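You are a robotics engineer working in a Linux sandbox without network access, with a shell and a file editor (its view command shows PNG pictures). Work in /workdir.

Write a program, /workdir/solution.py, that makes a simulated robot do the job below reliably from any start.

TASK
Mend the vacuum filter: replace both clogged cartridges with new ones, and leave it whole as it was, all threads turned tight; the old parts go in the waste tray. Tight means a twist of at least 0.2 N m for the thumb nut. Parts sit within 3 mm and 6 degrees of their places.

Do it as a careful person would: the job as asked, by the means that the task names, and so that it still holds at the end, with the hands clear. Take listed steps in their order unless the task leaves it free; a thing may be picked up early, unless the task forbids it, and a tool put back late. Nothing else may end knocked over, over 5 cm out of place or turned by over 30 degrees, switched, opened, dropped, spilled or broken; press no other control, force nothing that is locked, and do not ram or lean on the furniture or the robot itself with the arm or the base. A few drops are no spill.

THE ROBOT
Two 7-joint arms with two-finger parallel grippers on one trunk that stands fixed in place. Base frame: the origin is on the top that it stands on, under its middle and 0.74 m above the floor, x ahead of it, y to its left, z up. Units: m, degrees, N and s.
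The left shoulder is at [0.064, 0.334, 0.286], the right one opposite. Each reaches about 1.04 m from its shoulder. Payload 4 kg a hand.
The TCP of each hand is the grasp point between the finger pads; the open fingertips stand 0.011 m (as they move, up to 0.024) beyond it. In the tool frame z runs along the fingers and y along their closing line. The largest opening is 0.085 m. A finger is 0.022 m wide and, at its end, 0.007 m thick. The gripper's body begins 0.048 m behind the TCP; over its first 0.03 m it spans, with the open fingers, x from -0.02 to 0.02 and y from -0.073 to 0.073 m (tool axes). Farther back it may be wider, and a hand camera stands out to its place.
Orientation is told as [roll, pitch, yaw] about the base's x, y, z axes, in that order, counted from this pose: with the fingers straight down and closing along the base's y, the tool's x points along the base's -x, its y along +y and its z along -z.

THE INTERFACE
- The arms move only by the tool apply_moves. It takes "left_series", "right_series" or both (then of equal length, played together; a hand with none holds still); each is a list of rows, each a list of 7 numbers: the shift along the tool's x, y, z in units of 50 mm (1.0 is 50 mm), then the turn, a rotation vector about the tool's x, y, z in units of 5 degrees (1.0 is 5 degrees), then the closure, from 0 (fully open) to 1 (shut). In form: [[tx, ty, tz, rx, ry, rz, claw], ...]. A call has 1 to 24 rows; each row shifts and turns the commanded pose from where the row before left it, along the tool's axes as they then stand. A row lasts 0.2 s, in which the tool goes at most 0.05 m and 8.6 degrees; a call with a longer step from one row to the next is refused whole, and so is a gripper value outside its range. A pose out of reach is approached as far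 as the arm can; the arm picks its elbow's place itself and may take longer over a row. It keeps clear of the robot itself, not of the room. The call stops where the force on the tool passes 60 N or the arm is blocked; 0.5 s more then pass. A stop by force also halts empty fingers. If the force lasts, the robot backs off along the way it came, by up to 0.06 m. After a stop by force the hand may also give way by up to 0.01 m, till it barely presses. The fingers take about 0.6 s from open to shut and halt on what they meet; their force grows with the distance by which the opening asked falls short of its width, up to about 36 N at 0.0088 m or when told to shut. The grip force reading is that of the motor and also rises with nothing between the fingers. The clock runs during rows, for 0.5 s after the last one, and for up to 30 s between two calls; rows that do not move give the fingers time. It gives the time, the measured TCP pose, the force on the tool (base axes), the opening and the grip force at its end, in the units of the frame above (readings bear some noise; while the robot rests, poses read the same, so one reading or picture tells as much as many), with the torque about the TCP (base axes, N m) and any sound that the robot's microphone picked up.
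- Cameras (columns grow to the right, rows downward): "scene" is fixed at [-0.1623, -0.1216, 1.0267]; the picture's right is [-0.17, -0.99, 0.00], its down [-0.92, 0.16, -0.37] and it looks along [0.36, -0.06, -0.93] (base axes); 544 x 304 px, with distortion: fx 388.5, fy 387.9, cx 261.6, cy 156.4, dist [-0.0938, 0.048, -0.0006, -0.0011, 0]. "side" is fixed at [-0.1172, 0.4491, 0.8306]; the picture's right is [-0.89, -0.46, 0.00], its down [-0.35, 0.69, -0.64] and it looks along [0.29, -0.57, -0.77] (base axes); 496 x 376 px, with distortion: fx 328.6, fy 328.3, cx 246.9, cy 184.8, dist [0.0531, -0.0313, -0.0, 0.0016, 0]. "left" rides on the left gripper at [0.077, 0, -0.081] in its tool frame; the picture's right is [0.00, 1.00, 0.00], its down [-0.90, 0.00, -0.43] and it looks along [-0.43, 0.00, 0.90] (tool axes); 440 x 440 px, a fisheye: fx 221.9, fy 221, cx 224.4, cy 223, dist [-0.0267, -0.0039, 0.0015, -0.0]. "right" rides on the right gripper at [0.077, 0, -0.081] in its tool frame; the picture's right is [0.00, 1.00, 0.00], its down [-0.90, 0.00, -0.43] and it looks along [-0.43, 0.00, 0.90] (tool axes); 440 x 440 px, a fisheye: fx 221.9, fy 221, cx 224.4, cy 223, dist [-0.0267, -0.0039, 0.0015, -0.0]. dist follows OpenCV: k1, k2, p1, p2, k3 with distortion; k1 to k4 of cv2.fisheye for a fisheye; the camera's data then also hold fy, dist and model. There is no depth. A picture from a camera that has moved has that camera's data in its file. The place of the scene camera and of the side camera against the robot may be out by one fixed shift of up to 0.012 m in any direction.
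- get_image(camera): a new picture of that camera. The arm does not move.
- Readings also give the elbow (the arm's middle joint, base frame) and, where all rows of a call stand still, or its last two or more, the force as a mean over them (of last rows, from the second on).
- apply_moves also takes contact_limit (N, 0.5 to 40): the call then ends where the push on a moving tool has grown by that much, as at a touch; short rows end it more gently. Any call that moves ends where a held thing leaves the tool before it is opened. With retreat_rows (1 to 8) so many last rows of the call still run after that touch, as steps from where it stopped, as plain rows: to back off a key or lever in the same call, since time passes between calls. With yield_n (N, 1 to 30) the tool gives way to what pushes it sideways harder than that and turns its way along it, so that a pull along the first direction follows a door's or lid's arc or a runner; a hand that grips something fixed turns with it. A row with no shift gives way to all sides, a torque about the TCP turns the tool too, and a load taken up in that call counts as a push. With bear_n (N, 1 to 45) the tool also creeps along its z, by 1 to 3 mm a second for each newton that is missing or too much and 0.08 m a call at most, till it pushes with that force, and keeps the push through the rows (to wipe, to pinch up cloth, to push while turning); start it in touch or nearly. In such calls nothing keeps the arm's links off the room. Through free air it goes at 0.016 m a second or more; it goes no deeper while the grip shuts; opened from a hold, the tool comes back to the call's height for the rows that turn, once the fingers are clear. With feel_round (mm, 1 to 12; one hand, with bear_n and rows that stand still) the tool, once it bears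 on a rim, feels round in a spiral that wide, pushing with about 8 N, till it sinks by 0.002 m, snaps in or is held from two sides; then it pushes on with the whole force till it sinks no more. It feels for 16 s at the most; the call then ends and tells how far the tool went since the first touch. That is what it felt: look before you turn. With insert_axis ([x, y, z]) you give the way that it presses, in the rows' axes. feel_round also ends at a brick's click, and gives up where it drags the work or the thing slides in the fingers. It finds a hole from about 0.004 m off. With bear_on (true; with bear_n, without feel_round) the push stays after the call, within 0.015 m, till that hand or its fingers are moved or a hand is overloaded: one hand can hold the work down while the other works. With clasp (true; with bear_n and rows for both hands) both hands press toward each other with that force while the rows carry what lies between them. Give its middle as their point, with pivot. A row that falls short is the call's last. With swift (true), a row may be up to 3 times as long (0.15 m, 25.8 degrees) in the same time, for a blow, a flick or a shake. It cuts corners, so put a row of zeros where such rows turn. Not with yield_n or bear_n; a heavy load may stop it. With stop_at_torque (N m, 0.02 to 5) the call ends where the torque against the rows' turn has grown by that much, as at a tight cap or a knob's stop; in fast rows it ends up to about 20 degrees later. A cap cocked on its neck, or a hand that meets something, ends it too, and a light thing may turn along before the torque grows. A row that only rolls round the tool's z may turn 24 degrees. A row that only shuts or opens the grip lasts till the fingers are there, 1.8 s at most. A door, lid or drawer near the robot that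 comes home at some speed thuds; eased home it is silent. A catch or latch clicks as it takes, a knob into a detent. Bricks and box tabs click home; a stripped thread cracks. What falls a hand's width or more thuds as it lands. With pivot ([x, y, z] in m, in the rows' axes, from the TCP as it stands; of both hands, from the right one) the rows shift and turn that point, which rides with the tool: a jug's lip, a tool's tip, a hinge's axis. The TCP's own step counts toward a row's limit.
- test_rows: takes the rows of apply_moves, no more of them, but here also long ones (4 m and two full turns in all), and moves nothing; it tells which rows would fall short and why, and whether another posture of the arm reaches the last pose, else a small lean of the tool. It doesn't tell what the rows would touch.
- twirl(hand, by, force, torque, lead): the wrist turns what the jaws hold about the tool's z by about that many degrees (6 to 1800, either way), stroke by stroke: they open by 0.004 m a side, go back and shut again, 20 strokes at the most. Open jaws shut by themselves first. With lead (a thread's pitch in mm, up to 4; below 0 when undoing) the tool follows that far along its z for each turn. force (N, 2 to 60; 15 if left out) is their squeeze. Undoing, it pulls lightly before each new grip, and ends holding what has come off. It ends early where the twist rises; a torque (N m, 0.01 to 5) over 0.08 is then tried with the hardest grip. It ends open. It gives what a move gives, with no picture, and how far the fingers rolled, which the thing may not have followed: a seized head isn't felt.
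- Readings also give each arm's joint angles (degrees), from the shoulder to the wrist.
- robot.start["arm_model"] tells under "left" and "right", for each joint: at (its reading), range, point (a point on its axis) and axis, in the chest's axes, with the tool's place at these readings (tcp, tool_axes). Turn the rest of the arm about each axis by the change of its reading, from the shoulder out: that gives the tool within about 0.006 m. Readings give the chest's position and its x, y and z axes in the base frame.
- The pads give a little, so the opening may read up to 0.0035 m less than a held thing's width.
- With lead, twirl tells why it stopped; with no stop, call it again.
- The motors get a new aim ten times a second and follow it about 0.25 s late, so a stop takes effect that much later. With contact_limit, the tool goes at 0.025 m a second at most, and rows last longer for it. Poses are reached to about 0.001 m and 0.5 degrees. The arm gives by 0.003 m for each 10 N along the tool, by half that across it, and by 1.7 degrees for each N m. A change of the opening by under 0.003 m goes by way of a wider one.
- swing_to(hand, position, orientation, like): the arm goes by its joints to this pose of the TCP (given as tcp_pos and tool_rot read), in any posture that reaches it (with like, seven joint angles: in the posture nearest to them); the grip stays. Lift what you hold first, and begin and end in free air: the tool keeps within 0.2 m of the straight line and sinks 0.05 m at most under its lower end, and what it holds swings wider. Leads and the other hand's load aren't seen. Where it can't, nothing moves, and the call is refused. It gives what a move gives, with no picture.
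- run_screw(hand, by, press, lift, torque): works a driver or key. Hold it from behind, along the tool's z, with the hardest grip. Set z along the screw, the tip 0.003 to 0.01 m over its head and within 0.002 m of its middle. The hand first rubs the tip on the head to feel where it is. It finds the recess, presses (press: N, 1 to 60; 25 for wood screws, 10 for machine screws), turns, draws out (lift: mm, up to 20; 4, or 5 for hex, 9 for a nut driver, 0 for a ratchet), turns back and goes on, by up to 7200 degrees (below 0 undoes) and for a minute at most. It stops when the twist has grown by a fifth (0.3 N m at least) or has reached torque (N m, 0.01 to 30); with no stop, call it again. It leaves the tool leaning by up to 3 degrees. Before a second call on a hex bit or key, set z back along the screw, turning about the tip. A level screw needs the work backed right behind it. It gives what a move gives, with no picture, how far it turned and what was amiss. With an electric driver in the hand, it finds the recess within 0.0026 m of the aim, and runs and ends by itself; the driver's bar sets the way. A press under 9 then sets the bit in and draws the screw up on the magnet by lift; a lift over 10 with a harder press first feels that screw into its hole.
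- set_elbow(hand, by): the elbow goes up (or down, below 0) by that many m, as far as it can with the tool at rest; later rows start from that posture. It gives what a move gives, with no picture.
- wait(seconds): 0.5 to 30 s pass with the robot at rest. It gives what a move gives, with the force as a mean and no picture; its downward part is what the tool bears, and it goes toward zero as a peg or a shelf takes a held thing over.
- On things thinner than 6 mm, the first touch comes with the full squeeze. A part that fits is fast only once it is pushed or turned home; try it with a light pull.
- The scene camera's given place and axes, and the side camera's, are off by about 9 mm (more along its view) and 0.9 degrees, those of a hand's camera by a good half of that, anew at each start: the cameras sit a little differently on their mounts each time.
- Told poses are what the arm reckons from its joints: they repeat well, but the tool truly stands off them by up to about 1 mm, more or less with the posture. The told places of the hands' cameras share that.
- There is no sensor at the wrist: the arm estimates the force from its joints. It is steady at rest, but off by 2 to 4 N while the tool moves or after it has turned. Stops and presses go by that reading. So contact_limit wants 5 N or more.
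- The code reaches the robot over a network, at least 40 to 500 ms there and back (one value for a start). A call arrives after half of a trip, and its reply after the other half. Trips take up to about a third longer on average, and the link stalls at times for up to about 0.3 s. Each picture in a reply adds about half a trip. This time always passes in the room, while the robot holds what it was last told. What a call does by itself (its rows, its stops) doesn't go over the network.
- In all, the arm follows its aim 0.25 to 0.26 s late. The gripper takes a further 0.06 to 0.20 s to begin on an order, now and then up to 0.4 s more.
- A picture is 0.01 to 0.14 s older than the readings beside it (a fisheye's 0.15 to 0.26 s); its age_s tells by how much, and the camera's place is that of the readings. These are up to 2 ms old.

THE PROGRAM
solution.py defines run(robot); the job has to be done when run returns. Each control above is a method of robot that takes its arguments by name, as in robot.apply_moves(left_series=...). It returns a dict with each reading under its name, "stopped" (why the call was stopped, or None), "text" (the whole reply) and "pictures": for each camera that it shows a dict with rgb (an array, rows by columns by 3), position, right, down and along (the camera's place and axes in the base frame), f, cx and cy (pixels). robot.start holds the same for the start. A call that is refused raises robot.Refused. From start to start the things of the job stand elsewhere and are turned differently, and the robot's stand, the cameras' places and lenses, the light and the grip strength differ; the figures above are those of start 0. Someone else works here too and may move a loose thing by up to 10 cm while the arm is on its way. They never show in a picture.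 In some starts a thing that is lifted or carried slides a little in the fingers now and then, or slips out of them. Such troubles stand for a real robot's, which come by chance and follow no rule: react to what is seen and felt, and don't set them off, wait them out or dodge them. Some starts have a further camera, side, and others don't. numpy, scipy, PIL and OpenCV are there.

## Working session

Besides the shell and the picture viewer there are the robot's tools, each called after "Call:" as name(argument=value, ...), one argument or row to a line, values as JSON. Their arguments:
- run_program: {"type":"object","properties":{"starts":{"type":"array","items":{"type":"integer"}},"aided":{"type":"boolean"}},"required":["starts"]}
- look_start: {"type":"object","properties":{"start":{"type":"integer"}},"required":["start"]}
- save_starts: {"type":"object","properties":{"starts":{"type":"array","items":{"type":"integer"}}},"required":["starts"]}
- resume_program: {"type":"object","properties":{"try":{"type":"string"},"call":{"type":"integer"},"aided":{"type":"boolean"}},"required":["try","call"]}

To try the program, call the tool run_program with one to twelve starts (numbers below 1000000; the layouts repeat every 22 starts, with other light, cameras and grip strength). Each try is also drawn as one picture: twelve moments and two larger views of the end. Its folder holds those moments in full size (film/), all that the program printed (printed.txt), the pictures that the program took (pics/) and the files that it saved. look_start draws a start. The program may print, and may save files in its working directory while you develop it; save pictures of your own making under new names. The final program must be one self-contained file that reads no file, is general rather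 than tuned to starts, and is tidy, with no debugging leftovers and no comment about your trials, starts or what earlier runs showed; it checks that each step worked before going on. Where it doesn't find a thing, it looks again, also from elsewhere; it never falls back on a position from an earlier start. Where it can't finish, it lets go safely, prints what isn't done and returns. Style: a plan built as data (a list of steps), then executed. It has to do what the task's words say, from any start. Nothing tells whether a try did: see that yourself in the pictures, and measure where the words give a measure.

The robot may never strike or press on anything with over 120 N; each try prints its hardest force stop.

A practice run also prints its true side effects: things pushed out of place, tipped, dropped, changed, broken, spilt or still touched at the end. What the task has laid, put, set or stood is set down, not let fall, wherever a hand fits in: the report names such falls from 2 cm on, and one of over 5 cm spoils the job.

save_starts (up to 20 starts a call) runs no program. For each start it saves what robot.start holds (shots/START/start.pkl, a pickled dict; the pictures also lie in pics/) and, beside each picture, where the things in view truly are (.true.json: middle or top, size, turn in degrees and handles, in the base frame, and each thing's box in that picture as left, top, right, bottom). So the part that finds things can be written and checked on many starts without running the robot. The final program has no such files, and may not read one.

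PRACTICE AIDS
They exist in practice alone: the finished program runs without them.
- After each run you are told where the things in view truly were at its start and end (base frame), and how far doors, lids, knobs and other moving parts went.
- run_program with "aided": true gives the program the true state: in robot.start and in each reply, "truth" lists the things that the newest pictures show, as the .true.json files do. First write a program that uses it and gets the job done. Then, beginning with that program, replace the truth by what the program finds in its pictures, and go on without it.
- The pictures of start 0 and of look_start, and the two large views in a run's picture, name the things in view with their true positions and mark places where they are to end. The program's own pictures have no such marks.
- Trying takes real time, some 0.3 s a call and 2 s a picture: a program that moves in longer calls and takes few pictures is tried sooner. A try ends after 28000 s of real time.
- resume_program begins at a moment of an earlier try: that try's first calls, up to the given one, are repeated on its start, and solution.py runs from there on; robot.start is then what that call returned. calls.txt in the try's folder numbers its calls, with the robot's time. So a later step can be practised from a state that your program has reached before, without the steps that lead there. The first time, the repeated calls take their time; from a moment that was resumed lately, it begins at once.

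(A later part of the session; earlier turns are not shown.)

```bash
cd /workdir && cat src/p6* src/p7*
```

```text
# ---------------------------------------------------------------- the job

HEADINGS = np.arange(0.0, 360.0, 15.0)
LEANS = (0, -15, 15, -30, 30, -45, 45, 60)
TRAVEL_HEIGHT, LOOKOUT_HEIGHT = 0.2, 0.34
HUBS = np.array([[0.22, 0.12, 0.26], [0.2, 0.0, 0.24], [0.2, -0.12, 0.24], [0.24, 0.2, 0.34], [0.22, 0.0, 0.36]])
LOOKOUTS = 5
FINGER_ROOM = 0.022
RUN_ON, TRIAL_PULL = 1620, 0.004
TIGHT, FIRM = 0.2, 0.38
LAST_STROKE = 96


class Job:
    """The actions of the plan. One arm works at a time; the other waits beside the bench."""

    def __init__(self, robot):
        readings = dict(robot.start)
        self.arms = [Arm(robot, side, readings) for side in ("right", "left")]
        self.bench = Bench(POST[:3] + [arm.linkage.column() for arm in self.arms])
        self.survey = []

    # -- getting about

    def strain(self, arm, p, R, balls, but=None, margin=SELF_GAP):
        """How cramped tool poses are for an arm, while the other one waits."""
        other = self.arms[arm is self.arms[0]]
        waiting = other.linkage.solids(other.read("joint angles") if arm is self.arm else other.linkage.waiting_angles)
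        return arm.linkage.strain(p, R, balls, self.bench.room() + self.bench.solids(but), POST + waiting, margin)

    def rise(self, height=TRAVEL_HEIGHT):
        if self.arm.pose.p[2] < height - 0.005:
            self.arm.line(self.arm.pose.at_height(height), 0.015 if self.arm.load else 0.03)

    def way(self, start, goal, roll):
        """Rows for the freest of several direct ways, or None if all are blocked."""
        arm = self.arm
        balls = hand_balls(WIDE_OPEN * (1 - arm.claw))
        if arm.load:
            balls = np.vstack([hand_balls(arm.load.width), arm.load.balls(arm.load.local)])
        detours = itertools.product((0.26, 0.21, 0.31, 0.38), (0, 0.05, 0.12), (1, 0.4, 2.5))
        p, R = map(np.array, zip(*(arm.linkage.way(start, goal, roll, *detour) for detour in detours)))
        strain = self.strain(arm, p, R, balls, margin=0.0)
        best = np.argmin(strain.mean(1) + strain.max(1) + 3 * length(np.diff(p, axis=1)).sum(1))
        if strain[best].max() < max(BLOCKED, 1.1 * strain[best, 0]):
            return rows_along(p[best], R[best], arm.claw, 0.03 if arm.load else 0.048)
        return None

    def route(self, goal):
        """Rows that lead to goal: directly, or else by way of a hub over the open bench."""
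        arm, linkage, roll = self.arm, self.arm.linkage, self.arm.read("joint angles")[6]
        rows = self.way(arm.pose, goal, roll)
        if rows:
            return rows
        for twist, hub in itertools.product((0, 90, -90), HUBS * [1, np.sign(linkage.foot[1]), 1]):
            hub = Pose(hub, tool_axes(bearing(hub - linkage.foot) + twist))
            there = self.way(arm.pose, hub, roll)
            onward = there and self.way(hub, goal, twist * linkage.roll_sign)
            if onward:
                return there + onward
        raise Mishap(f"the {arm.side} hand has no free way")

    def travel(self, goal):
        """Lift the hand clear and bring it to goal."""
        arm = self.arm
        self.rise()
        arm.play(self.route(goal))
        arm.raise_elbow()
        if length(arm.pose.p - goal.p) > 0.003:
            arm.line(goal)
        if length(arm.pose.p - goal.p) > 0.006 or angle_between(arm.pose.R.T, goal.R.T).max() > 3:
            raise Mishap(f"the {arm.side} hand fell short of its goal")

    def use(self, arm):
        """Give the work to an arm, once the other has gone to wait beside the bench."""
        if arm is not self.arm:
            self.travel(self.arm.linkage.waiting_pose)
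            self.arm = arm

    def draw_in(self):
        for arm in self.arms:
            self.arm, foot = arm, arm.linkage.foot
            self.rise(0.38)
            arm.line(Pose(foot + 0.24 * unit((arm.pose.p - foot) * [1, 1, 0]) + 0.38 * Z, arm.pose.R))
        self.use(self.arms[0])

    # -- looking

    def look(self):
        """Take a picture; check the grip in it, and that nothing has been moved."""
        view, load = self.arm.snap(), self.arm.load
        if load:
            if not load.slid:
                self.bench.check_grip(view, load)
            view = view.without([solid.points() for solid in load.solids()])
        moved = self.bench.notice(view) if view.calibrated else []
        if moved:
            raise Mishap(f"{' and '.join(moved)} has been moved")
        return view

    def look_over(self, cells, doubt, used):
        """Look from the unused lookout that shows most of the doubtful cells of the bench."""
        radius, around, twist = corners((0.26, 0.33, 0.4, 0.48), range(-120, 121, 15), range(-150, 151, 30)).T
        R, choices = tool_axes(around + twist), []
        for arm in [self.arm] if self.arm.load else self.arms:
            p = arm.linkage.foot + radius[:, None] * tool_axes(around)[..., 0] + LOOKOUT_HEIGHT * Z
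            gain = in_sight(p, R, cells, [other.linkage.foot for other in self.arms]) @ doubt
            gain *= (1.0 if arm is self.arm else 0.6) / (1 + self.strain(arm, p, R, hand_balls(WIDE_OPEN))) ** 2
            for view in used:
                gain[(length(p - view.tool.p) < 0.06) & (angle_between(R[..., 0], view.tool.R[:, 0]) < 40)] = 0
            choices.append((gain.max(), arm, Pose(p[gain.argmax()], R[gain.argmax()])))
        _, arm, lookout = max(choices, key=lambda choice: choice[0])
        self.use(arm)
        self.travel(lookout)
        if arm.claw and not arm.load:
            arm.open_to(WIDE_OPEN)
        return self.look()

    def find(self, name):
        """Search for a thing, from one lookout after another."""
        bench, thing = self.bench, self.bench.things[name]
        cells, new = grid(*AREA, 0.04), thing.local is None
        near, spread = (0.2 * X, 0.5) if new else (thing.middle * [1, 1, 0], 0.1)
        doubt = np.exp(-length(cells - near) / spread) * (gap(bench.solids() + bench.stand + bench.room()[1:2], cells[:, None], 0) > 0.01)
        views = self.survey if new else []
        for n in range(len(views) + LOOKOUTS):
            if n == len(views):
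                views.append(self.look_over(cells, doubt, views))
            if bench.detect(views[n], thing):
                if new and thing is bench.leaflet:
                    bench.wall = thing.solids()[0].points()[:, 0].max()
                return
            view = bench.bare(views[n], thing)
            doubt[view.shows(view.project(cells)) & (length(cells - view.eye) < SIGHT)] *= 0.2
        raise Mishap(f"{name} is nowhere to be seen")

    def find_lost(self):
        for thing in self.bench.things.values():
            if thing.lost and thing.local:
                self.find(thing.name)

    def calibrate(self, side):
        """Learn how a hand's camera sits, from three views round the filter."""
        arm, manifold, views = self.arms[side == "left"], self.bench.manifold, []
        self.use(arm)
        centre, shifts = manifold.pose.p, grid((-0.1, 0.1), (-0.1, 0.1), 0.02)
        for twist, height in ((100, 0.2), (0, 0.26), (-100, 0.2)):
            R = tool_axes(np.full(len(shifts), bearing(centre - arm.linkage.foot) + twist * arm.linkage.roll_sign))
            p = centre - 0.03 * R[..., 0] + height * Z + shifts
            best = np.argmin(self.strain(arm, p, R, hand_balls(WIDE_OPEN)) + 10 * length(shifts))
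            self.travel(Pose(p[best], R[best]))
            views.append(arm.snap())
        model = self.bench.model(manifold)
        pose = fit(views, model, manifold.pose, SLIDE_AND_TURN, (16, 12, 8, 5, 3, 2, 2), fit_mount=True).pose
        checks = [fit([view], model, pose, SLIDE_AND_TURN, (3, 2)) for view in views]
        if any(check.match < 0.45 or length(check.pose.p - pose.p) > 0.002 for check in checks):
            manifold.lost = True
            raise Mishap("the views of the filter do not agree")
        arm.mount = views[0].mount
        manifold.put(pose)
        self.survey = [View(view.picture, view.tool, WIDE_OPEN, arm.mount) if view.picture["side"] == side else view
                       for view in self.survey]

    # -- choosing how to hold and where to set down

    def grasps(self, thing, lean):
        """Tool poses that hold a thing at its middle, with the fingertips above what it rests on."""
        pose = thing.pose
        erect = abs(pose.tilt - 90) > 45
        headings = HEADINGS if thing.round and erect else bearing(pose.R[:, 2 if thing.round else 0]) + np.array([0, 180])
        R = tool_axes(headings, lean)
        tips = abs(R[0, 2]) @ [0.011, 0, tip_reach(thing.width)]
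        height = max(thing.middle[2] + (0.017 if erect else 0.004), thing.levels()[0] + tips + 0.004)
        return np.tile([*thing.middle[:2], height], (len(R), 1)), R

    def setting(self, arm, thing, grip, places, like):
        """The cost and the tool pose, turned much like the axes like, to set a thing that is held at
        grip down on one of the places. It is set upright, or on its side if it is held upside down."""
        bench, mounting = self.bench, places.bearer is self.bench.manifold
        lean = np.degrees(np.arctan2(grip.R[0, 2], -grip.R[2, 2]))
        lying = abs(lean) > 90
        if mounting and abs(lean) > 5:
            return np.inf, None
        lean -= 90 * np.sign(lean) * lying
        headings = heading_and_lean(like)[0] + HEADINGS
        if mounting and not thing.round:
            headings = np.array([bench.manifold.pose.yaw - bearing(tool_axes(0, lean) @ grip.R[:, 0])])
        spot, heading = np.indices((len(places.spots), len(headings))).reshape(2, -1)
        R = tool_axes(headings, lean)[heading]
        p = places.spots[spot] + lying * thing.width / 2 * Z - R @ grip(lying * thing.height / 2 * Z)
        cost = places.cost[spot] + angle_between(R[..., 1], like[:, 1]) / 300 + BLOCKED * (arm.linkage.posture(p, R)[2] < 2)
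        if not mounting:
            balls = thing.balls(grip)
            centres = carried(p, R, balls)
            room = gap(bench.solids(thing) + bench.stand, centres, balls[:, 3])
            cost += 2 * np.maximum(1 - room / 0.05, 0) ** 2 + BLOCKED * (room < 0.008)
            if not places.bearer:
                cost += BLOCKED * (bench.top().distance(centres).max(-1) > 0)
        few = np.argsort(cost)[:1200]
        p, R, balls = p[few], R[few], hand_balls(thing.width + FINGER_ROOM)
        cost = cost[few] + self.column_strain(arm, p, R, balls, thing)
        return cost.min(), Pose(p[cost.argmin()], R[cost.argmin()])

    def stopovers(self, thing, places):
        """Spots on the bench from which the best suited hand can bring a thing on to the places."""
        free = self.bench.places(thing, None)
        if not places.bearer:
            return free
        hold, options = max(thing.height / 2 + 0.017, 0.028) * Z, []
        for arm, lean, heading in itertools.product(self.arms, LEANS if thing.round else [0], [0] if thing.round else [0, 180]):
            grip = Pose(hold, tool_axes(heading, lean)).inverse()
            options.append((self.setting(arm, thing, grip, places, arm.pose.R)[0] + abs(lean) / 20, arm, lean))
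        _, arm, lean = min(options, key=lambda option: option[0])
        p, balls = free.spots + hold, hand_balls(thing.width + FINGER_ROOM)
        strains = [self.column_strain(arm, p, tool_axes(np.full(len(p), heading), lean), balls, thing) for heading in HEADINGS[::3]]
        return free._replace(cost=free.cost + np.min(strains, 0))

    def column_strain(self, arm, p, R, balls, but=None):
        """The worst strain on the way straight down to each pose."""
        return np.max([self.strain(arm, p + share * (TRAVEL_HEIGHT - p[:, 2:]) * Z, R, balls, but) for share in (0, 0.4, 1)], 0)

    def choose(self, thing, places):
        """The arm and the grasp that bring a thing to one of the places most easily, or None."""
        options, choice, least = [], None, BLOCKED
        for arm, lean in itertools.product(self.arms, LEANS if thing.round and not self.screwed(thing) else [0]):
            p, R = self.grasps(thing, lean)
            cost = self.column_strain(arm, p, R, hand_balls(thing.width + FINGER_ROOM), thing) + abs(lean) / 20
            cost += angle_between(R[..., 1], arm.pose.R[:, 1]) / 600 if arm is self.arm else 0.8
            options += [(cost[n], arm, Pose(p[n], R[n])) for n in np.argsort(cost)[:2 if len(p) == 2 else 1]]
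        for cost, arm, grasp in sorted(options, key=lambda option: option[0]):
            grip = grasp.inverse() * thing.pose
            if cost < least and (grip.R[2, 2] < 0 or thing.pose.tilt > 135):
                cost += self.setting(arm, thing, grip, places, grasp.R)[0]
                if cost < least:
                    choice, least = (arm, grasp), cost
        return choice

    # -- handling

    def screwed(self, thing):
        return thing.kind is NUT and thing.on is self.bench.manifold

    def reach(self, thing, arm, grasp):
        """Bring the open fingers round a thing, taking its place anew from high up and from close by."""
        self.use(arm)
        self.rise()
        arm.open_to(thing.width + FINGER_ROOM)
        self.travel(grasp.at_height(TRAVEL_HEIGHT))
        hover = min(thing.levels()[1] + 0.045, TRAVEL_HEIGHT)
        for stage in range(2):
            before = thing.pose
            self.bench.sight(self.look(), thing.on if thing.on is self.bench.manifold else thing)
            erect = thing.round and abs(before.tilt - 90) > 45
            grasp = grasp.shifted(thing.pose.p - before.p) if erect else thing.pose * before.inverse() * grasp
            arm.settle(grasp.at_height(hover))
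        if arm.feel_down(grasp.p[2], 0.004):
            raise Mishap(f"the fingers met something on the way down to {thing.name}")
        arm.settle(grasp)
        if length(arm.pose.p - grasp.p) > 0.0025:
            raise Mishap(f"the {arm.side} hand fell short of {thing.name}")

    def take(self, thing, bearer):
        """Pick a thing up so that it can go to a bearer, or else to a handier spot on the bench."""
        places = self.bench.places(thing, bearer)
        choice = self.choose(thing, places) or self.choose(thing, self.stopovers(thing, places))
        if not choice:
            raise Mishap(f"no hand can get at {thing.name}")
        self.reach(thing, *choice)
        thing.settled = False
        if self.screwed(thing):
            self.unscrew(thing)
        self.arm.take_up(thing)
        self.rise()

    def unscrew(self, nut):
        for _ in range(6):
            if "come off" in self.arm.twirl(-1200, force=30)[1]:
                nut.local = nut.local.at_height(STUD_TOP + TRIAL_PULL)
                return
        raise Mishap(f"{nut.name} does not come off")

    def set_down(self, thing, bearer, goal):
        """Stand the held thing on the bench or in the tray, and see that it stands."""
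        arm = self.arm
        view = self.look()
        if bearer:
            self.bench.sight(view, bearer)
        arm.line(goal.shifted(0.07 * Z))
        touched = arm.feel_down(goal.p[2] + 0.008, 0.005) or arm.feel_down(goal.p[2] - 0.012, 0.0015)
        if not touched or arm.pose.p[2] - goal.p[2] > (0.03 if thing.slid else 0.012):
            raise Mishap(f"{thing.name} did not come to rest at the height of its place")
        arm.let_go().put(Pose(thing.pose.p + (goal.p - arm.pose.p) * Z, thing.pose.R), bearer)
        arm.open_to(thing.width + FINGER_ROOM)
        self.rise(thing.levels()[1] + 0.07)
        thing.fallen = True
        self.bench.sight(arm.snap(), thing)
        thing.fallen, thing.settled = False, thing.pose.tilt < 20

    def mount(self, thing):
        """Put the held part on its place on the manifold, and feel that it is home."""
        arm, manifold, slot = self.arm, self.bench.manifold, thing.slot
        for stage in range(2):
            self.bench.sight(self.look(), manifold)
            if thing.slid:
                raise Mishap(f"{thing.name} slid in the fingers")
            turned = Pose(R=turn(Z, 0 if thing.round else manifold.pose.yaw - thing.pose.yaw) @ arm.pose.R)
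            R = tool_axes(turned.yaw)
            home = Pose(manifold.pose([slot.x, 0, slot.home]) - R @ thing.local.p, R)
            arm.settle(home.shifted((slot.entry - slot.home + (0.004 if stage else 0.015)) * Z))
        rest = home.p[2] + (STUD_TOP - slot.home) * (thing.kind is NUT)
        if thing.kind is not NUT and not arm.feel_down(rest + 0.009, 0.003) and thing.kind is BOWL:
            arm.settle(home.shifted(0.009 * Z))
        arm.feel_down(rest - 0.008, 0.001)
        if arm.pose.p[2] - rest > 0.002 or thing.kind is NUT:
            arm.play(arm.still(5), bear_n=8, feel_round=4)
        if not -0.005 < arm.pose.p[2] - rest < 0.002:
            thing.slid = True
            raise Mishap(f"{thing.name} did not go home")
        self.bench.seat(arm.let_go())
        if thing.kind is NUT:
            self.run_on(thing)
        arm.open_to(thing.width + FINGER_ROOM)
        self.rise(thing.levels()[1] + 0.06)
        self.check_seat(arm.snap(), thing)

    def run_on(self, nut):
        """Turn a nut most of the way down its stud."""
        left = RUN_ON
        for _ in range(5):
            left -= self.arm.twirl(left, force=20, torque=0.3)[0]
            if left < 90:
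                return
        raise Mishap(f"{nut.name} binds on its thread")

    def check_seat(self, view, thing):
        """See that a part which was felt to be home has stayed there."""
        thing.settled = True
        self.bench.sight(view, self.bench.manifold)
        found = self.bench.measure(view, thing)
        if found.seen > 0.5 and found.match < 0.15:
            thing.put(thing.pose)
            thing.lost, thing.fallen, thing.settled = True, True, False
            raise Mishap(f"{thing.name} has not stayed on the filter")

    def move(self, name, where):
        """Bring a part to the manifold, the tray or a free spot on the bench, in as many legs as it takes."""
        thing, bearer = self.bench.things[name], self.bench.things.get(where)
        for _ in range(5):
            if thing.on is bearer and thing.settled:
                return
            if self.arm.load is not thing:
                self.take(thing, bearer)
            places = self.bench.places(thing, bearer)
            cost, goal = self.setting(self.arm, thing, thing.local, places, self.arm.pose.R)
            if cost >= BLOCKED or (thing.slid and bearer is self.bench.manifold):
                places = self.stopovers(thing, places)
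                cost, goal = self.setting(self.arm, thing, thing.local, places, self.arm.pose.R)
            if cost >= BLOCKED:
                raise Mishap(f"there is no room to set {name} down")
            self.travel(goal.at_height(TRAVEL_HEIGHT))
            if places.bearer is self.bench.manifold:
                self.mount(thing)
            else:
                self.set_down(thing, places.bearer, goal)
        raise Mishap(f"{name} does not get to the {where}")

    def reach_to_turn(self, nut):
        """Bring the fingers round a nut, with room for the last stroke."""
        p, R = self.grasps(nut, 0)
        choices = []
        for arm in self.arms:
            strain = self.column_strain(arm, p, R, hand_balls(nut.width + FINGER_ROOM), nut)
            cost = np.max([np.roll(strain, n) for n in range(2 + LAST_STROKE // 15)], 0)
            cost += angle_between(R[..., 1], arm.pose.R[:, 1]) / 600 if arm is self.arm else 0.8
            choices.append((cost.min(), arm, Pose(p[0], R[cost.argmin()])))
        self.reach(nut, *min(choices, key=lambda choice: choice[0])[1:])

    def tighten(self, name):
        """Turn a nut down till it bears, then on with the hardest grip till the twist is measured to be
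        enough. The hand presses down meanwhile, so that the filter does not turn along."""
        nut = self.bench.things[name]
        self.move(name, "manifold")
        self.reach_to_turn(nut)
        if not any(self.arm.twirl(900, force=20, torque=0.3)[1] for _ in range(3)):
            nut.settled = False
            raise Mishap(f"{name} has not caught its thread")
        self.reach_to_turn(nut)
        arm, twists = self.arm, []
        idle = arm.twist()
        arm.open_to(0.0)
        arm.line(arm.pose.shifted(-0.003 * Z))
        while len(twists) < LAST_STROKE // 8 and not (len(twists) > 1 and np.mean(twists[-2:]) - idle > FIRM):
            arm.play([[0, 0, 0, 0, 0, 0.8, 1]] * 2)
            twists.append(arm.twist())
        arm.play([[0, 0, -0.06, 0, 0, 0, 1]])
        arm.open_to(nut.width + FINGER_ROOM)
        twist = np.convolve(twists, [0.5, 0.5], "valid").max() - (idle + arm.twist()) / 2
        if twist < 1.25 * TIGHT:
            raise Mishap(f"{name} took only {twist:.2f} N m")
        print(f"{name} is tight: {twist:.2f} N m")

    def inspect(self):
        """From above, with the hand clear: the yoke and the nuts are on their places."""
        bench = self.bench
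        self.rise(0.26)
        self.arm.open_to(WIDE_OPEN)
        view = self.look_over(bench.manifold.pose(corners((-0.15, 0, 0.15), (-0.08, 0.08), [0])), np.ones(6), [])
        bench.sight(view, bench.manifold)
        for thing in bench.others():
            if thing.kind is NUT or thing.kind is YOKE:
                found = bench.measure(view, thing)
                if found.seen > 0.5 and length(found.pose.p - thing.pose.p) > 0.003:
                    raise Mishap(f"{thing.name} is off its place")

    def give_up(self):
        """Set down what is held, and lift the hand clear."""
        for _ in range(3):
            try:
                if self.arm.load:
                    self.move(self.arm.load.name, "bench")
                self.arm.open_to(self.arm.read("opening") + 0.01)
                return self.rise(0.26)
            except Mishap as mishap:
                print(f"letting go: {mishap}")


# ---------------------------------------------------------------- the plan

TRIES = 8

PLAN = [
    ("draw the hands in", Job.draw_in),
    ("find the filter", Job.find, "manifold"),
    ("find the leaflet", Job.find, "leaflet"),
    ("check the right hand's camera", Job.calibrate, "right"),
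    ("find a new cartridge", Job.find, "new cartridge 1"),
    ("find the other new cartridge", Job.find, "new cartridge 2"),
    ("find the waste tray", Job.find, "tray"),
    ("check the left hand's camera", Job.calibrate, "left"),
    ("unscrew the first thumb nut", Job.move, "nut 1", "bench"),
    ("unscrew the second thumb nut", Job.move, "nut 2", "bench"),
    ("lift off the yoke", Job.move, "yoke", "bench"),
    ("lift off the first bowl", Job.move, "bowl 1", "bench"),
    ("lift off the second bowl", Job.move, "bowl 2", "bench"),
    ("put the first clogged cartridge in the tray", Job.move, "old cartridge 1", "tray"),
    ("put the second clogged cartridge in the tray", Job.move, "old cartridge 2", "tray"),
    ("fit the first new cartridge", Job.move, "new cartridge 1", "manifold"),
    ("fit the second new cartridge", Job.move, "new cartridge 2", "manifold"),
    ("put the first bowl back", Job.move, "bowl 1", "manifold"),
    ("put the second bowl back", Job.move, "bowl 2", "manifold"),
    ("put the yoke back", Job.move, "yoke", "manifold"),
    ("screw the first thumb nut on", Job.move, "nut 1", "manifold"),
    ("screw the second thumb nut on", Job.move, "nut 2", "manifold"),
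    ("tighten the second thumb nut", Job.tighten, "nut 2"),
    ("tighten the first thumb nut", Job.tighten, "nut 1"),
    ("look the filter over", Job.inspect),
]


def attempt(job, title, action, *arguments):
    """Do one step, going on from where things stand after each mishap; tell whether it got done."""
    for _ in range(TRIES):
        try:
            job.find_lost()
            action(job, *arguments)
            return True
        except Mishap as mishap:
            print(f"{title}: {mishap}")
    return False


def run(robot):
    job = Job(robot)
    for n, step in enumerate(PLAN):
        if not attempt(job, *step):
            job.give_up()
            print("Not done: " + "; ".join(title for title, *_ in PLAN[n:]))
            return
    print("The filter is mended.")
```

```bash
cd /workdir && cat dev/build.py dev/hook.py dev/ed.py dev/lg.py dev/lib.py dev/all.sh dev/dbg.py
```

```text
"""build.py [final] [stop=N] [resume=path/stateNN.dat] [extra=file.py]"""
import sys,glob,pickle,base64
o=dict(a.split('=') for a in sys.argv[1:] if '=' in a)
s=''.join(open(f).read() for f in sorted(glob.glob('/workdir/src/p*.py')))
if 'final' not in sys.argv:
    h=open('/workdir/dev/hook.py').read()
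    if 'stop' in o: h=h.replace('STOP_AT = None','STOP_AT = '+o['stop'])
    if 'resume' in o:
        b=open(o['resume'],'rb').read(); print('calls',pickle.loads(b)['calls'])
        h=h.replace('RESUME = None','import base64; RESUME = pickle.loads(base64.b64decode(%r))'%base64.b64encode(b))
    s+=h
    if 'extra' in o: s+='\n'+open(o['extra']).read()
compile(s,'solution.py','exec'); open('/workdir/solution.py','w').write(s)


# ================================================================ dev hook
import pickle, time, builtins, traceback
RESUME = None
STOP_AT = None
_L = open('log.txt', 'w'); _S = {'t': 0, 'n': 0, 'v': 0, 'truth': [], 'job': None, 'cpu': time.process_time(), 'mis': 0}
np.set_printoptions(precision=4, suppress=True, linewidth=200)
def log(*a): builtins.print('%7.1f' % _S['t'], *a, file=_L, flush=True)
def print(*a):
    log('PRINT', *a); builtins.print('%.0f' % _S['t'], *[str(x)[:150] for x in a])
_TN = {'manifold': 'filter manifold', 'leaflet': 'leaflet', 'tray': 'waste tray', 'yoke': 'filter yoke', 'nut': 'thumb nut', 'bowl': 'filter bowl', 'old': 'clogged cartridge', 'new': 'new cartridge'}
def _err(thing, pose=None):
    pose = pose or thing.pose; m = pose(thing.height / 2 * Z)
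    c = [t for t in _S['truth'] if t['name'] == _TN[thing.name.split()[0]] and 'centre' in t]
    s = 'at %s tilt %.0f' % (m.round(4), pose.tilt)
    if not c: return s
    t = min(c, key=lambda t: length(m - t['centre']))
    return s + ' ERR %s yaw %.1f ttilt %s' % (((m - t['centre']) * 1e3).round(1), 0 if thing.round else wrap(pose.yaw - t['yaw'], 180), t.get('tilt'))
class _Rob:
    def __init__(s, r):
        s.r = r; s.start = dict(r.start); s.Refused = r.Refused
        if RESUME: s.start = {**RESUME['readings'], **s.start, 'arm_model': RESUME['arm_model']}
    def __getattr__(s, name):
        def f(**k):
            cpu = time.process_time() - _S['cpu']; _S['n'] += 1
            h = k.get('hand') or k.get('camera') or ('left' if 'left_series' in k else 'right' if 'right_series' in k else _S['job'].arm.side)
            a = {x: ('%d rows %s' % (len(v), np.round(v[-1], 2).tolist()) if 'series' in x else v) for x, v in k.items()}
            try: r = getattr(s.r, name)(**k)
            except Exception as e: log('#%d' % _S['n'], name, a, 'EXC', repr(e)); raise
            _S['t'] = r.get('t', _S['t']); _S['truth'] = r.get('truth') or _S['truth']
            e = [l for l in r['text'].split('\n') if not l.startswith(('left_', 'right_', 'chest', 't:', 'taken', 'truth')) and 'allow' not in l]
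            log('   #%d' % _S['n'], name, *['%s=%s' % x for x in a.items()], '->', *[r.get(h + '_' + x, '') for x in ('tcp_pos', 'tool_rot', 'force', 'ft_torque', 'opening')], e or '', 'cpu %.1f' % cpu if cpu > 0.5 else '')
            _S['cpu'] = time.process_time()
            return r
        return f
def _state(job):
    nm = lambda o: o and (o.side if isinstance(o, Arm) else o.name)
    return {'things': {n: dict(on=nm(t.on), local=t.local and (t.local.p, t.local.R), pose=t.local and (not t.on or isinstance(t.on, Arm) or t.on.local) and (t.pose.p, t.pose.R),
                               flags={k: v for k, v in vars(t).items() if isinstance(v, (bool, np.bool_, int))}, slot=t.slot and tuple(t.slot)) for n, t in job.bench.things.items()},
            'arms': {a.side: (a.claw, a.mount, nm(a.load)) for a in job.arms}, 'arm': job.arm.side, 'wall': job.bench.wall}
def _restore(job, st):
    obj = {**job.bench.things, **{a.side: a for a in job.arms}, None: None}
    for n, d in st['things'].items():
        t = obj[n]; t.on = obj[d['on']]; t.local = d['local'] and Pose(*d['local']); vars(t).update(d['flags']); t.slot = d['slot'] and Slot(*d['slot'])
    for a in job.arms: a.claw, a.mount, l = st['arms'][a.side]; a.load = obj[l]
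    job.arm = obj[st['arm']]; job.bench.wall = st['wall']
_snap = Arm.snap
def snap(self):
    v = _snap(self); _S['v'] += 1
    st = {k: x for k, x in self.readings.items() if k != 'pictures'}; st['truth'] = _S['truth']
    pickle.dump({'h': self.side, 'pic': v.picture, 'st': st, 'mount': self.mount, 'state': _state(_S['job'])}, open('v%03d.pkl' % _S['v'], 'wb'))
    log('  VIEW', _S['v'], self.side); return v
Arm.snap = snap
_fit = fit
def fit(*a, **k):
    r = _S['fit'] = _fit(*a, **k); return r
_measure = Bench.measure
def measure(self, view, thing):
    r = _measure(self, view, thing)
    if r.seen > 0.1: log('    measure %s match %.2f seen %.2f d %.1f' % (thing.name, r.match, r.seen, 1e3 * length(r.pose.p - thing.pose.p)), _err(thing, r.pose))
    return r
Bench.measure = measure
_detect = Bench.detect
def detect(self, view, thing, *a, **k):
    r = _detect(self, view, thing, *a, **k); log('    DETECT', thing.name, r, _err(thing) if r else ''); return r
Bench.detect = detect
_cg = Bench.check_grip
def check_grip(self, view, thing):
    b = thing.pose; r = _cg(self, view, thing); f = _S['fit']
    log('    GRIP %s match %.2f seen %.2f d %.1f slid %s' % (thing.name, f.match, f.seen, 1e3 * length(f.pose.p - b.p), thing.slid), _err(thing, f.pose), '| before', _err(thing, b)); return r
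Bench.check_grip = check_grip
def run(robot):
    rob = _Rob(robot); job = _S['job'] = Job(rob); first = 0
    if RESUME: _restore(job, RESUME['state']); first = RESUME['step']
    try:
        for n, step in enumerate(PLAN):
            if n < first: continue
            if STOP_AT is not None and n >= STOP_AT: return
            log('STEP', n, step[0], 'calls', _S['n'])
            pickle.dump({'step': n, 'calls': _S['n'], 'state': _state(job), 'arm_model': rob.start['arm_model'],
                         'readings': {k: v for k, v in job.arm.readings.items() if k not in ('pictures', 'truth', 'arm_model')}}, open('state%02d.dat' % n, 'wb'))
            if not attempt(job, *step):
                job.give_up(); print('NOT DONE from', step[0]); return
        print('The filter is mended.', _S['v'], 'views')
    except Exception:
        log(traceback.format_exc()); raise
def sub(f,a,b):
    import glob
    f=glob.glob('/workdir/src/'+f+'*.py')[0] if len(f)==2 else f
    s=open(f).read(); assert s.count(a)==1,(f,s.count(a),a); open(f,'w').write(s.replace(a,b))
def between(f,a,z,b):
    import glob
    f=glob.glob('/workdir/src/'+f+'*.py')[0] if len(f)==2 else f
    s=open(f).read(); assert s.count(a)==1,(f,s.count(a),a); i=s.index(a); j=s.index(z,i+len(a)) if z else len(s); open(f,'w').write(s[:i]+b+s[j:])
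"""lg.py run t0 t1 [regex]"""
import sys,re,glob
f=glob.glob('/workdir/runs/'+sys.argv[1].replace(':','_start')+'/log.txt')[0]; t0,t1=map(float,sys.argv[2:4]); rx=sys.argv[4] if len(sys.argv)>4 else ''
for l in open(f):
    try: t=float(l[:7])
    except ValueError: print(l.rstrip()); continue
    if not t0<=t<=t1 or 'get_image' in l or ('wait sec' in l and 'wait' not in rx) or not re.search(rx,l): continue
    l=re.sub(r'apply_moves (l|r)\w+_series=(\d+) rows \[[^\]]*, ([\d.]+)\]',r'\1\2 c\3',l)
    l=re.sub(r'stopped in row (\d+) \(\w+ hand\): the force on the tool changed[^"]*',r'TOUCH\1',l)
    l=l.replace('contact_limit=6.0','CL').replace(', ',' ').replace(' 0.',' .').replace('[0.','[.').replace('-0.','-.').replace('tilt 0 ','').replace(' yaw .0','').replace('cartridge','c')
    print(re.sub(' +',' ',l).strip()[:260])
import sys,pickle,glob,os
sys.path.insert(0,'/workdir/dev'); sys.path.insert(0,'/workdir')
from vw import sheet,load
exec(''.join(open(f).read() for f in sorted(glob.glob('/workdir/src/p*.py'))))
def tool_of(st,h): return Pose(st[h+'_tcp_pos'],Rotation.from_euler('xyz',st[h+'_tool_rot'],degrees=True).as_matrix()@FINGERS_DOWN)
def V(f,mount=None,h='right'):
    d=pickle.load(open(glob.glob('/workdir/runs/'+f+'.pkl')[0],'rb')); st=d['st']; h=d.get('h',h)
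    v=View(d['pic'],tool_of(st,h),st[h+'_opening'],mount); v.st=st; v.d=d; return v
def overlay(v,items=(),sc=2,reach=2,mask=True):
    im=cv2.resize(v.picture['rgb'][...,::-1],None,fx=sc,fy=sc,interpolation=cv2.INTER_CUBIC)
    if mask:
        m=cv2.resize(v.clear,None,fx=sc,fy=sc,interpolation=0).astype(np.uint8)
        cv2.drawContours(im,cv2.findContours(m,cv2.RETR_LIST,1)[0],-1,(255,128,0),1)
    for model,pose in items:
        P,px,n,c,_=v.edges(model,pose,reach)
        for q,f,cc in zip(v.project(pose(P)),px,c):
            ok=cc>0.08 and length(q-f)<1.0
            cv2.circle(im,tuple(np.round(((q+.5)*sc-.5)*8).astype(int).tolist()),8,(0,255,0) if ok else (255,0,0),-1,cv2.LINE_AA,3)
    return im[::-1,::-1]
def ps(p): return '(%.4f %.4f %.4f yaw %.2f tilt %.1f)'%(*p.p,p.yaw,p.tilt)
np.set_printoptions(precision=4,suppress=True,linewidth=170)
def T(v,n): return [t for t in v.st['truth'] if n in t['name'] and 'centre' in t]
def crop(v,p,half,size=260,im=None,sc=1):
    u=v.project(np.array(p,float)); r=max(20,int(half/length(np.array(p)-v.eye)*230))
    im=v.picture['rgb'][...,::-1] if im is None else im
    M=np.array([[size/2/r/sc,0,size/2-(u[0]+.5)*size/2/r],[0,size/2/r/sc,size/2-(u[1]+.5)*size/2/r]])
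    return cv2.warpAffine(np.ascontiguousarray(im),M,(size,size),flags=cv2.INTER_CUBIC)
class _A(Arm):
    def __init__(s,side,pose): s.side=side; s._p=pose
    pose=property(lambda s:s._p)
_COLS=[rod((.06,s*.334,0),(.06,s*.334,.332),.048) for s in (-1,1)]
def W(run,n):
    """view n of a run, and the bench as then believed"""
    f=n if isinstance(n,str) else '/workdir/runs/%s/v%03d.pkl'%(run.replace(':','_start'),n)
    d=pickle.load(open(f,'rb')); st=d['st']; h=d['h']
    v=View(d['pic'],tool_of(st,h),st[h+'_opening'],d['mount']); v.st=st; v.d=d
    B=Bench(POST[:3]+_COLS); obj={**B.things,**{s:_A(s,tool_of(st,s)) for s in ('left','right')},None:None}
    for k,x in d['state']['things'].items():
        t=obj[k]; t.on=obj[x['on']]; t.local=x['local'] and Pose(*x['local']); vars(t).update(x['flags'])
    B.wall=d['state']['wall']; return v,B
def label(im,s):
    im=np.ascontiguousarray(im); cv2.putText(im,s,(3,14),0,.45,(255,255,255),1,cv2.LINE_AA); return im
def show(v,B,name,half=.06,size=300,pose=None,reach=2):
    t=B.things[name]; pose=pose or t.pose; im=overlay(B.single_out(v,t),[(B.model(t),pose)],3,reach)[::-1,::-1]
    return crop(v,pose(t.height/2*Z),half,size,im,3)
cd /workdir/dev
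timeout 1500 python3 fake.py 0 1 2 3 4 5 6 7 8 9 10 "$@" > /tmp/f1.txt 2>&1 &
timeout 1500 python3 fake.py 20 21 11 12 13 14 15 16 17 18 19 "$@" > /tmp/f2.txt 2>&1; wait; grep -v tight /tmp/f1.txt | uniq -c | cut -c6-; grep -v tight /tmp/f2.txt | uniq -c | cut -c6-
from fake import *
old=Job.travel
def why(job,arm,p,R,balls):
    other=job.arms[arm is job.arms[0]]; hand=carried(p,R,balls); e,w,sp=arm.linkage.posture(p,R)
    links=np.concatenate([e+np.linspace(0,1,6)[:,None]*(x-e) for x in (w,arm.linkage.shoulder)])
    S={f'room{i}':(x,.003) for i,x in enumerate(job.bench.room())}|{f'post{i}':(x,.015) for i,x in enumerate(POST)}|{f'oth{i}':(x,.015) for i,x in enumerate(other.linkage.solids(other.read('joint angles')))}|{f'{t.name}{i}':(x,.003) for t in job.bench.others() for i,x in enumerate(t.solids())}|{'col':(arm.linkage.column(),.015)}
    o=[f'{k} ball{(x.distance(hand)-balls[:,3]).argmin()} {gap([x],hand,balls[:,3]):.3f}' for k,(x,m) in S.items() if gap([x],hand,balls[:,3])<m]+[f'link-{k} {gap([x],links,.055):.3f}' for k,(x,m) in S.items() if gap([x],links,.07)<0 and k!='col']
    return o+([f'spare {sp:.0f}'] if sp<2 else [])
def tr(self,goal):
    try: old(self,goal)
    except Mishap as m:
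        arm=self.arm; balls=hand_balls(arm.read('opening'))
        if arm.load: balls=np.vstack([balls,arm.load.balls(arm.load.local)])
        p,R=arm.linkage.way(arm.pose,goal,arm.read('joint angles')[6],.26,0,1); print(m,arm.pose.p,np.round(heading_and_lean(arm.pose.R)),goal.p,np.round(heading_and_lean(goal.R)))
        for i in range(0,33,4):
            w=why(self,arm,p[i],R[i],balls)
            if w: print('   ',i,p[i].round(2),w)
        raise SystemExit
Job.travel=tr
oc=Bench.check_grip
def cg(self,view,thing):
    oc(self,view,thing)
    if thing.slid: print('  slid',thing.name,thing.local.p); cv2.imwrite('v/a.png',overlay(self.single_out(view,thing),[(thing.kind.outline,thing.pose)]))
Bench.check_grip=cg
osi=Bench.sight
def si(self,view,thing):
    P=thing.pose
    try: osi(self,view,thing)
    except Mishap:
        print('  sight',thing.name,P.p,view.tool.p,np.round(heading_and_lean(view.tool.R))); cv2.imwrite('v/b.png',overlay(self.single_out(view,thing,P),[(thing.kind.outline,P)])); raise
Bench.sight=si
ono=Bench.notice
def no(self,view):
    P={t.name:t.pose for t in self.others()}; r=ono(self,view)
    for n in r:
        t=self.things[n]; print('  notice',n,ps(P[n]),ps(t.pose)); cv2.imwrite(f'v/n_{n[:3]}.png',overlay(self.single_out(view,t),[(t.kind.outline,P[n]),(t.kind.outline,t.pose)]))
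    return r
Bench.notice=no
och=Job.choose
def ch(self,thing,bearer):
    r=och(self,thing,bearer)
    if not r: print('  choose',thing.name,thing.pose.p,bearer.bearer and bearer.bearer.name,r and (r[0].side,np.round(heading_and_lean(r[1].R))))
    return r
Job.choose=ch
for n in map(int,sys.argv[1:]):
    f=Fake(n); job=Job(f); lib.TRIES=int(os.environ.get('TR',1)); print('==',n)
    try:
        for st in PLAN:
            if not attempt(job,*st): break
    except SystemExit: pass
    else:
        if st is PLAN[-1]: continue
    print(st[0],[(t.name,t.pose.p.round(3).tolist()[:2]) for t in job.bench.others() if not t.on]); cv2.imwrite(f'v/top{n}.png',topdown(f)); cv2.imwrite(f'v/last{n}.png',f.last['rgb'][...,::-1])
```

```bash
cd /workdir && cat dev/fake.py dev/x1.py dev/ev1.py; nproc; free -g
```

```text
"""A crude kinematic stand-in for the robot, to test the program's logic offline."""
import os,sys,time; os.environ['OMP_NUM_THREADS']='1'; os.environ['OPENBLAS_NUM_THREADS']='1'
from lib import *
import lib
cv2.setNumThreads(1)
os.chdir('/workdir'); from tab import truth
COL={'dark':(60,12,8),'light':(250,190,100),'red':(220,20,45),None:(170,70,20)}
class Fake:
    class Refused(Exception): pass
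    def __init__(s,n,seed=0,moves=0,slips=0):
        s.rng=np.random.default_rng(seed*100+n); s.start=pickle.load(open(f'shots/{n}/start.pkl','rb')); T=truth(n)
        s.K={h:Linkage(s.start['arm_model'][h],np.array(s.start['chest position'])) for h in ('left','right')}
        s.tool={h:tool_of(s.start,h) for h in s.K}; s.open={h:.085 for h in s.K}; s.held={h:None for h in s.K}
        s.mount={h:s.rng.normal(0,1,6)*[.003,.003,.005,.25,.25,.2] for h in s.K}
        s.B=Bench(POST[:3]+[k.column() for k in s.K.values()]); B=s.B; i=1; s.t=0; s.pics=0; s.hits=[]; s.moves=moves; s.slips=slips; s.tz=0
        for t in T:
            t.setdefault('centre',t.get('top'))
            nm={'filter manifold':'manifold','waste tray':'tray','leaflet':'leaflet','new cartridge':f'new cartridge {i}'}.get(t['name'])
            if nm: B.things[nm].put(flat(*t['centre'][:2],t['yaw'])); i+=nm[0]=='n'
        s.thread={'nut 1':2100,'nut 2':2100}; s.last=None
    def rep(s,stopped=None,**k):
        r={'t':s.t,'stopped':stopped,'text':'',**k}
        for h,K in s.K.items():
            t=s.tool[h]; e,w,_=K.posture(t.p,t.R); th=bearing(w-K.foot); o=tool_axes(th)[:,0]
            a=[np.degrees(np.arctan2(v@o,v[2])) for v in (e-K.shoulder,w-e,t.R[:,2])]
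            j=[th*np.sign(K.axes[0,2]),a[0],0,a[1]-a[0],0,(a[2]-a[1])%360,wrap(heading_and_lean(t.R)[0]-th)*K.roll_sign]
            r.update({h+'_tcp_pos':t.p.tolist(),h+'_tool_rot':Rotation.from_matrix(t.R@FINGERS_DOWN).as_euler('xyz',degrees=True).tolist(),h+'_opening':s.open[h],h+'_joint angles':j,h+'_elbow':e.tolist(),h+'_ft_torque':[0,0,s.tz],h+'_force':[0,0,0],h+'_grasp_force':0})
        return r
    def wait(s,seconds): s.t+=seconds; return s.rep()
    def set_elbow(s,hand,by): return s.rep()
    def support(s,th):
        B=s.B; q=B.manifold.pose.inverse()*th.pose
        if abs(q.p[0])<.12 and abs(q.p[1])<.05:
            th.slot=th.slot._replace(x=abs(th.slot.x)*np.sign(q.p[0]))
            err=length(q.p[:2]-[th.slot.x,0])+(0 if th.round else abs(np.radians(q.yaw))*.094)
            return ((th.slot.home if th.kind is not NUT else .116),B.manifold) if err<.0025 else (th.slot.entry,None)
        q=B.tray.pose.inverse()*th.pose
        return (.004,B.tray) if abs(q.p[0])<.07 and abs(q.p[1])<.05 else (0,None)
    def place_near(s,th,P,lo,hi):
        old=th.pose; B=s.B
        for _ in range(200):
            th.put(P.shifted(turn(Z,s.rng.uniform(0,360))@X*s.rng.uniform(lo,hi)))
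            pts=np.vstack([np.linspace(x.points(),x.pose.p,6).reshape(-1,3) for x in th.solids()])
            oth=[x for o in B.others(th) if o.on is not th for x in o.solids()]+B.stand
            if min(x.distance(pts).min() for x in oth)>.012 and pts[:,0].min()>-.09 and pts[:,0].max()<B.leaflet.pose.p[0]+.1: return True
        th.put(old); return False
    def disturb(s,h):
        B=s.B
        if s.rng.random()<s.moves:
            c=[t for t in B.others() if not t.on and t is not B.leaflet and all(not v or v[0] is not t for v in s.held.values()) and .1<length(t.middle-s.tool[h].p)<.3]
            if c and s.tool[h].p[2]>.195:
                th=c[s.rng.integers(len(c))]; p=th.pose.p
                if s.place_near(th,th.pose,.02,.1): print('   [moved',th.name,(th.pose.p-p).round(3),']')
        if s.held[h] and s.rng.random()<s.slips and s.tool[h].p[2]>.16:
            th,g=s.held[h]
            if s.rng.random()<.5: s.held[h]=(th,g.nudged(np.r_[s.rng.normal(0,.002),0,s.rng.uniform(.002,.005),0,s.rng.normal(0,4),0])); print('   [slid',th.name,']')
            else:
                P=flat(*th.middle[:2],s.rng.uniform(0,360)); tip=s.rng.choice([0,90,180]) if th.round and s.tips else 0
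                th.put(P*Pose(R=turn(Y,tip))); P=th.pose.shifted(-th.levels()[0]*Z); s.place_near(th,P,0,.14)
                s.held[h]=None; s.open[h]=0; print('   [dropped',th.name,th.middle.round(3),tip,']'); return True
    tips=False
    def apply_moves(s,left_series=None,right_series=None,contact_limit=None,**k):
        h='left' if left_series else 'right'; rows=left_series or right_series; B=s.B; assert 0<len(rows)<=24
        s.t+=.5+.2*len(rows)
        for r in rows:
            r=np.array(r); assert length(r[:3])<=1.0001 and length(r[3:6])*5<=8.6,r
            s.tool[h]=s.tool[h]*Pose(r[:3]*.05,turn(r[3:6],5)); t=s.tool[h]; want=.085*(1-r[6])
            if s.held[h] and want>s.held[h][0].width:
                th=s.held[h][0]; s.held[h]=None; z,on=s.support(th); fall=th.levels()[0]-z
                if fall>.003: s.hits.append(f'fall {th.name} {fall:.3f}')
                P=th.pose
                if P.tilt<20: P=flat(*P.p[:2],P.yaw,z)
                th.put(P,on)
                if on is B.manifold: B.seat(th)
            if not s.held[h]:
                was=s.open[h]; s.open[h]=want; s.tz=0
                for th in B.others():
                    q=t.inverse()(th.middle)
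                    if th.slot and want<th.width<=was+1e-6 and abs(q[0])<.02 and abs(q[1])<was/2 and -.02<q[2]<.028:
                        s.open[h]=th.width
                        if th.on is B.manifold and s.thread.get(th.name,0)>0: s.thread[th.name]+=r[5]*5; s.tz=np.clip((s.thread[th.name]-2100)/120,0,.5); continue
                        g=t.inverse()*th.pose; g.p[1]=0; s.held[h]=(th,g); break
            if s.disturb(h): return s.rep('the held thing left the tool')
            but=None
            if s.held[h]:
                but,g=s.held[h]; but.put(t*g); z,_=s.support(but); d=z-but.levels()[0]
                if d>1e-4 and (r[:3]@t.R[2])<0:
                    s.tool[h]=t.shifted(d*Z); but.put(s.tool[h]*g)
                    if contact_limit: return s.rep('force changed')
                    if d>.002: s.hits.append(f'ram {but.name} {d:.3f}')
            b=hand_balls(s.open[h])
            for o in B.others(but):
                if gap(o.solids(),t(b[:,:3]),b[:,3])<-.005: s.hits.append(f'hand-{o.name}')
            if s.K[h].posture(t.p,t.R)[2]<-12 and s.t>30: s.hits.append('reach')
        return s.rep()
    def twirl(s,hand,by,lead,force=15,torque=None):
        t=s.tool[hand]; s.t+=60; n=[x for x in s.B.others() if x.kind is NUT and length(t.inverse()(x.middle)[:2])<.004]
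        if not n: s.hits.append('twirl air'); s.open[hand]=.04; return s.rep('nothing held',**{'fingers rolled':0})
        n=n[0]; by=np.clip(by,-1030,1030)
        if s.held[hand]: s.held[hand]=None; s.B.seat(n)
        was=s.thread[n.name]; s.thread[n.name]=now=np.clip(was+by,0,max(was,2100)); s.open[hand]=.0408
        n.local=n.local.at_height(.116-now/2100*.006); s.tool[hand]=t.shifted((was-now)/360e3*Z)
        if now==0: n.local=n.local.at_height(.12); s.tool[hand]=s.tool[hand].shifted(.005*Z); s.open[hand]=.027; s.held[hand]=(n,s.tool[hand].inverse()*n.pose)
        return s.rep('it has come off its thread' if now==0 else 'twist rose' if now>=2100 else None,**{'fingers rolled':now-was})
    def get_image(s,camera):
        h=camera; t=s.tool[h]; p0=s.start['pictures'][h]; d=t*tool_of(s.start,h).inverse(); s.pics+=1; s.t+=.5
        pic=dict(p0); pic.update(position=d(p0['position']),**{k:d.R@p0[k] for k in ('right','down','along')})
        v=View(pic,t,s.open[h],s.mount[h]); im=np.zeros((1320,1320,3),np.uint8); im[:]=(195,90,22); items=[]
        for th in s.B.others():
            for pc in th.kind.outline: P=th.pose(pc.points); items.append((P[:,2].mean()-.02*length(P.mean(0)-v.eye)-(.03 if th is s.B.tray else 0),P,pc.shade))
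        items+=[(.1,np.minimum(x.points(),[9,9,v.eye[2]-.01]),'dark' if i<3 else None) for i,x in enumerate(s.B.stand)]+[(9,t(P),'dark') for P in gripper_pieces(s.open[h])]
        for _,P,sh in sorted(items,key=lambda x:x[0]):
            o=[((v.project(along(hull_from(v.eye,P),.001)[0])*3+1)*16).round().astype(np.int32)]
            if sh=='line': cv2.polylines(im,o,True,(120,45,12),5,8,4)
            else: cv2.fillPoly(im,o,COL[sh],8,4)
        pic['rgb']=np.clip(cv2.resize(im,(440,440),interpolation=cv2.INTER_AREA)+s.rng.normal(0,2,(440,440,3)),0,255).astype(np.uint8); s.last=pic
        return {'t':s.t,'pictures':{h:pic},'text':'','stopped':None}
def topdown(f):
    im=np.full((330,520,3),255,np.uint8); B=f.B
    for th,x in [(None,x) for x in B.stand]+[(th,x) for th in B.others() for x in th.solids()]:
        P=x.points(); c=(0,0,0) if not th else (0,0,255) if th.kind is YOKE else (255,0,0) if th.kind is BOWL else (0,160,0) if th.kind is FRESH else (120,120,120)
        cv2.polylines(im,[cv2.convexHull(np.c_[260-P[:,1]*500,270-P[:,0]*500].round().astype(np.int32))],True,c,1)
    return im
if __name__=='__main__':
    opts=dict(a.split('=') for a in sys.argv[1:] if '=' in a); Fake.tips=int(opts.get('tips',0)); lib.TRIES=int(opts.get('tries',2))
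    for n in [int(a) for a in sys.argv[1:] if '=' not in a]:
        f=Fake(n,int(opts.get('seed',0)),float(opts.get('moves',0)),float(opts.get('slips',0))); t0=time.time(); job=Job(f); out=''; ok=True
        for i,step in enumerate(PLAN):
            t1=time.time(); p=f.pics; ok=attempt(job,*step); out+=f"{job.arm.side[0]}{f.pics-p} "
            if 'v' in opts: print(step[0],job.arm.side,f.pics-p,'%.1fs'%(time.time()-t1),np.round(heading_and_lean(job.arm.pose.R)))
            if i==14 or not ok: cv2.imwrite(f'v/top{n}.png',topdown(f))
            if not ok: cv2.imwrite(f'v/last{n}.png',f.last['rgb'][...,::-1]); break
        good=all((t.on is f.B.tray if t.kind is CLOGGED else t.on is f.B.manifold) for t in f.B.things.values() if t.slot)
        print(n,'OK' if ok and good else 'FAIL',out,'sim %.0f cpu %.0f'%(f.t,time.time()-t0),sorted(set(f.hits)),flush=True)
def run(robot):
    rob = _Rob(robot); job = _S['job'] = Job(rob); B = job.bench; _S['truth'] = robot.start['truth']; i = 1
    for t in _S['truth']:
        nm = {'filter manifold': 'manifold', 'waste tray': 'tray', 'leaflet': 'leaflet', 'new cartridge': f'new cartridge {i}'}.get(t['name'])
        if nm: B.things[nm].put(flat(*t.get('centre', t.get('top'))[:2], t['yaw'])); i += nm[0] == 'n'
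    if B.tray.lost: B.tray.put(flat(0.2, 0.3))
    if not B.leaflet.lost: B.wall = B.leaflet.solids()[0].points()[:, 0].max()
    job.draw_in(); out = []
    def rel(tag):
        c = min([t for t in _S['truth'] if t['name'] == 'new cartridge'], key=lambda t: length(job.arm.pose.p - t['centre']))
        q = job.arm.pose.inverse()(c['centre']); log('REL', tag, (q * 1e3).round(1), c['tilt'], c['centre'], job.arm.read('opening')); return q, c
    for k in range(4):
        ch = [(t, job.choose(t, B.places(t, None))) for t in B.others() if t.kind is FRESH]
        ch = [c for c in ch if c[1]]
        if not ch: break
        thing, (arm, grasp) = min(ch, key=lambda c: c[1][1].R[2, 2] + 0.01 * (c[1][0] is not job.arm))
        try:
            job.use(arm); arm.open_to(0.062); job.travel(grasp.at_height(0.2)); arm.line(grasp.at_height(0.1)); arm.snap()
            q, c = rel('pre'); d = (np.array(c['centre']) - thing.middle) * [1, 1, 0]
            if length(d) > 0.004: out.append(('moved', d)); thing.put(thing.pose.shifted(d)); continue
            arm.line(grasp, 0.015); arm.take_up(thing); q0, c = rel('grip')
            for z in (0.07, 0.1, 0.14, 0.2):
                arm.line(arm.pose.at_height(z), 0.015); rel('up')
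            P = arm.pose; job.travel(Pose([0.2, -0.03, 0.2], P.R)); rel('there'); arm.snap(); job.travel(P); q, c = rel('back')
            out.append(((q - q0) * 1e3).round().tolist() + [c['tilt']])
            arm.line(grasp.shifted(0.015 * Z)); arm.feel_down(grasp.p[2], 0.003); arm.let_go(); arm.open_to(0.062); job.rise()
        except Mishap as m:
            rel('mishap'); arm.snap(); q, c = rel('later'); out.append((str(m), c['centre'], c['tilt'])); break
    print(out)
"""match and error of things on the bench, from their true poses"""
from lib import *
import collections
TN={'manifold':'filter manifold','leaflet':'leaflet','tray':'waste tray','yoke':'filter yoke','nut':'thumb nut','bowl':'filter bowl','old':'clogged cartridge','new':'new cartridge'}
def true_of(v,t):
    c=[x for x in v.st['truth'] if x['name']==TN[t.name.split()[0]] and 'centre' in x]
    c=[x for x in c if length(t.middle-x['centre'])<.012]
    return c[0] if c else None
def views(pat):
    for f in sorted(glob.glob('/workdir/runs/%s/v*.pkl'%pat)):
        v,B=W(None,f)
        if v.calibrated: yield f[14:-4].replace('_start',':'),v,B
if __name__=='__main__':
    R=collections.defaultdict(list)
    for pat in sys.argv[1:]:
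      for f,v,B in views(pat):
        load=[t for t in B.things.values() if isinstance(t.on,Arm)]
        if load: v=v.without([s.points() for s in load[0].solids()])
        for t in B.others():
            d=length(t.middle-v.eye); x=true_of(v,t)
            if (t.on and t.on is not B.tray) or d>.5 or not x: continue
            r=B.measure(v,t)
            if r.seen>.6: R[t.name.split()[0],f.split('/')[0]].append((r.match,1e3*length((r.pose(t.height/2*Z)-x['centre'])[:2]),d,f[-3:]))
    for k,r in sorted(R.items()):
        m,e,d=np.array([x[:3] for x in r]).T
        print(k,len(r),'match',np.percentile(m,[0,10,50]).round(2),'err near',np.percentile(np.r_[e[d<.3],0],[50,100]).round(1),'all',np.percentile(e,[50,100]).round(1),'worst',min(r)[3])
2
               total        used        free      shared  buff/cache   available
Mem:               3           0           3           0           0           3
Swap:              0           0           0
```

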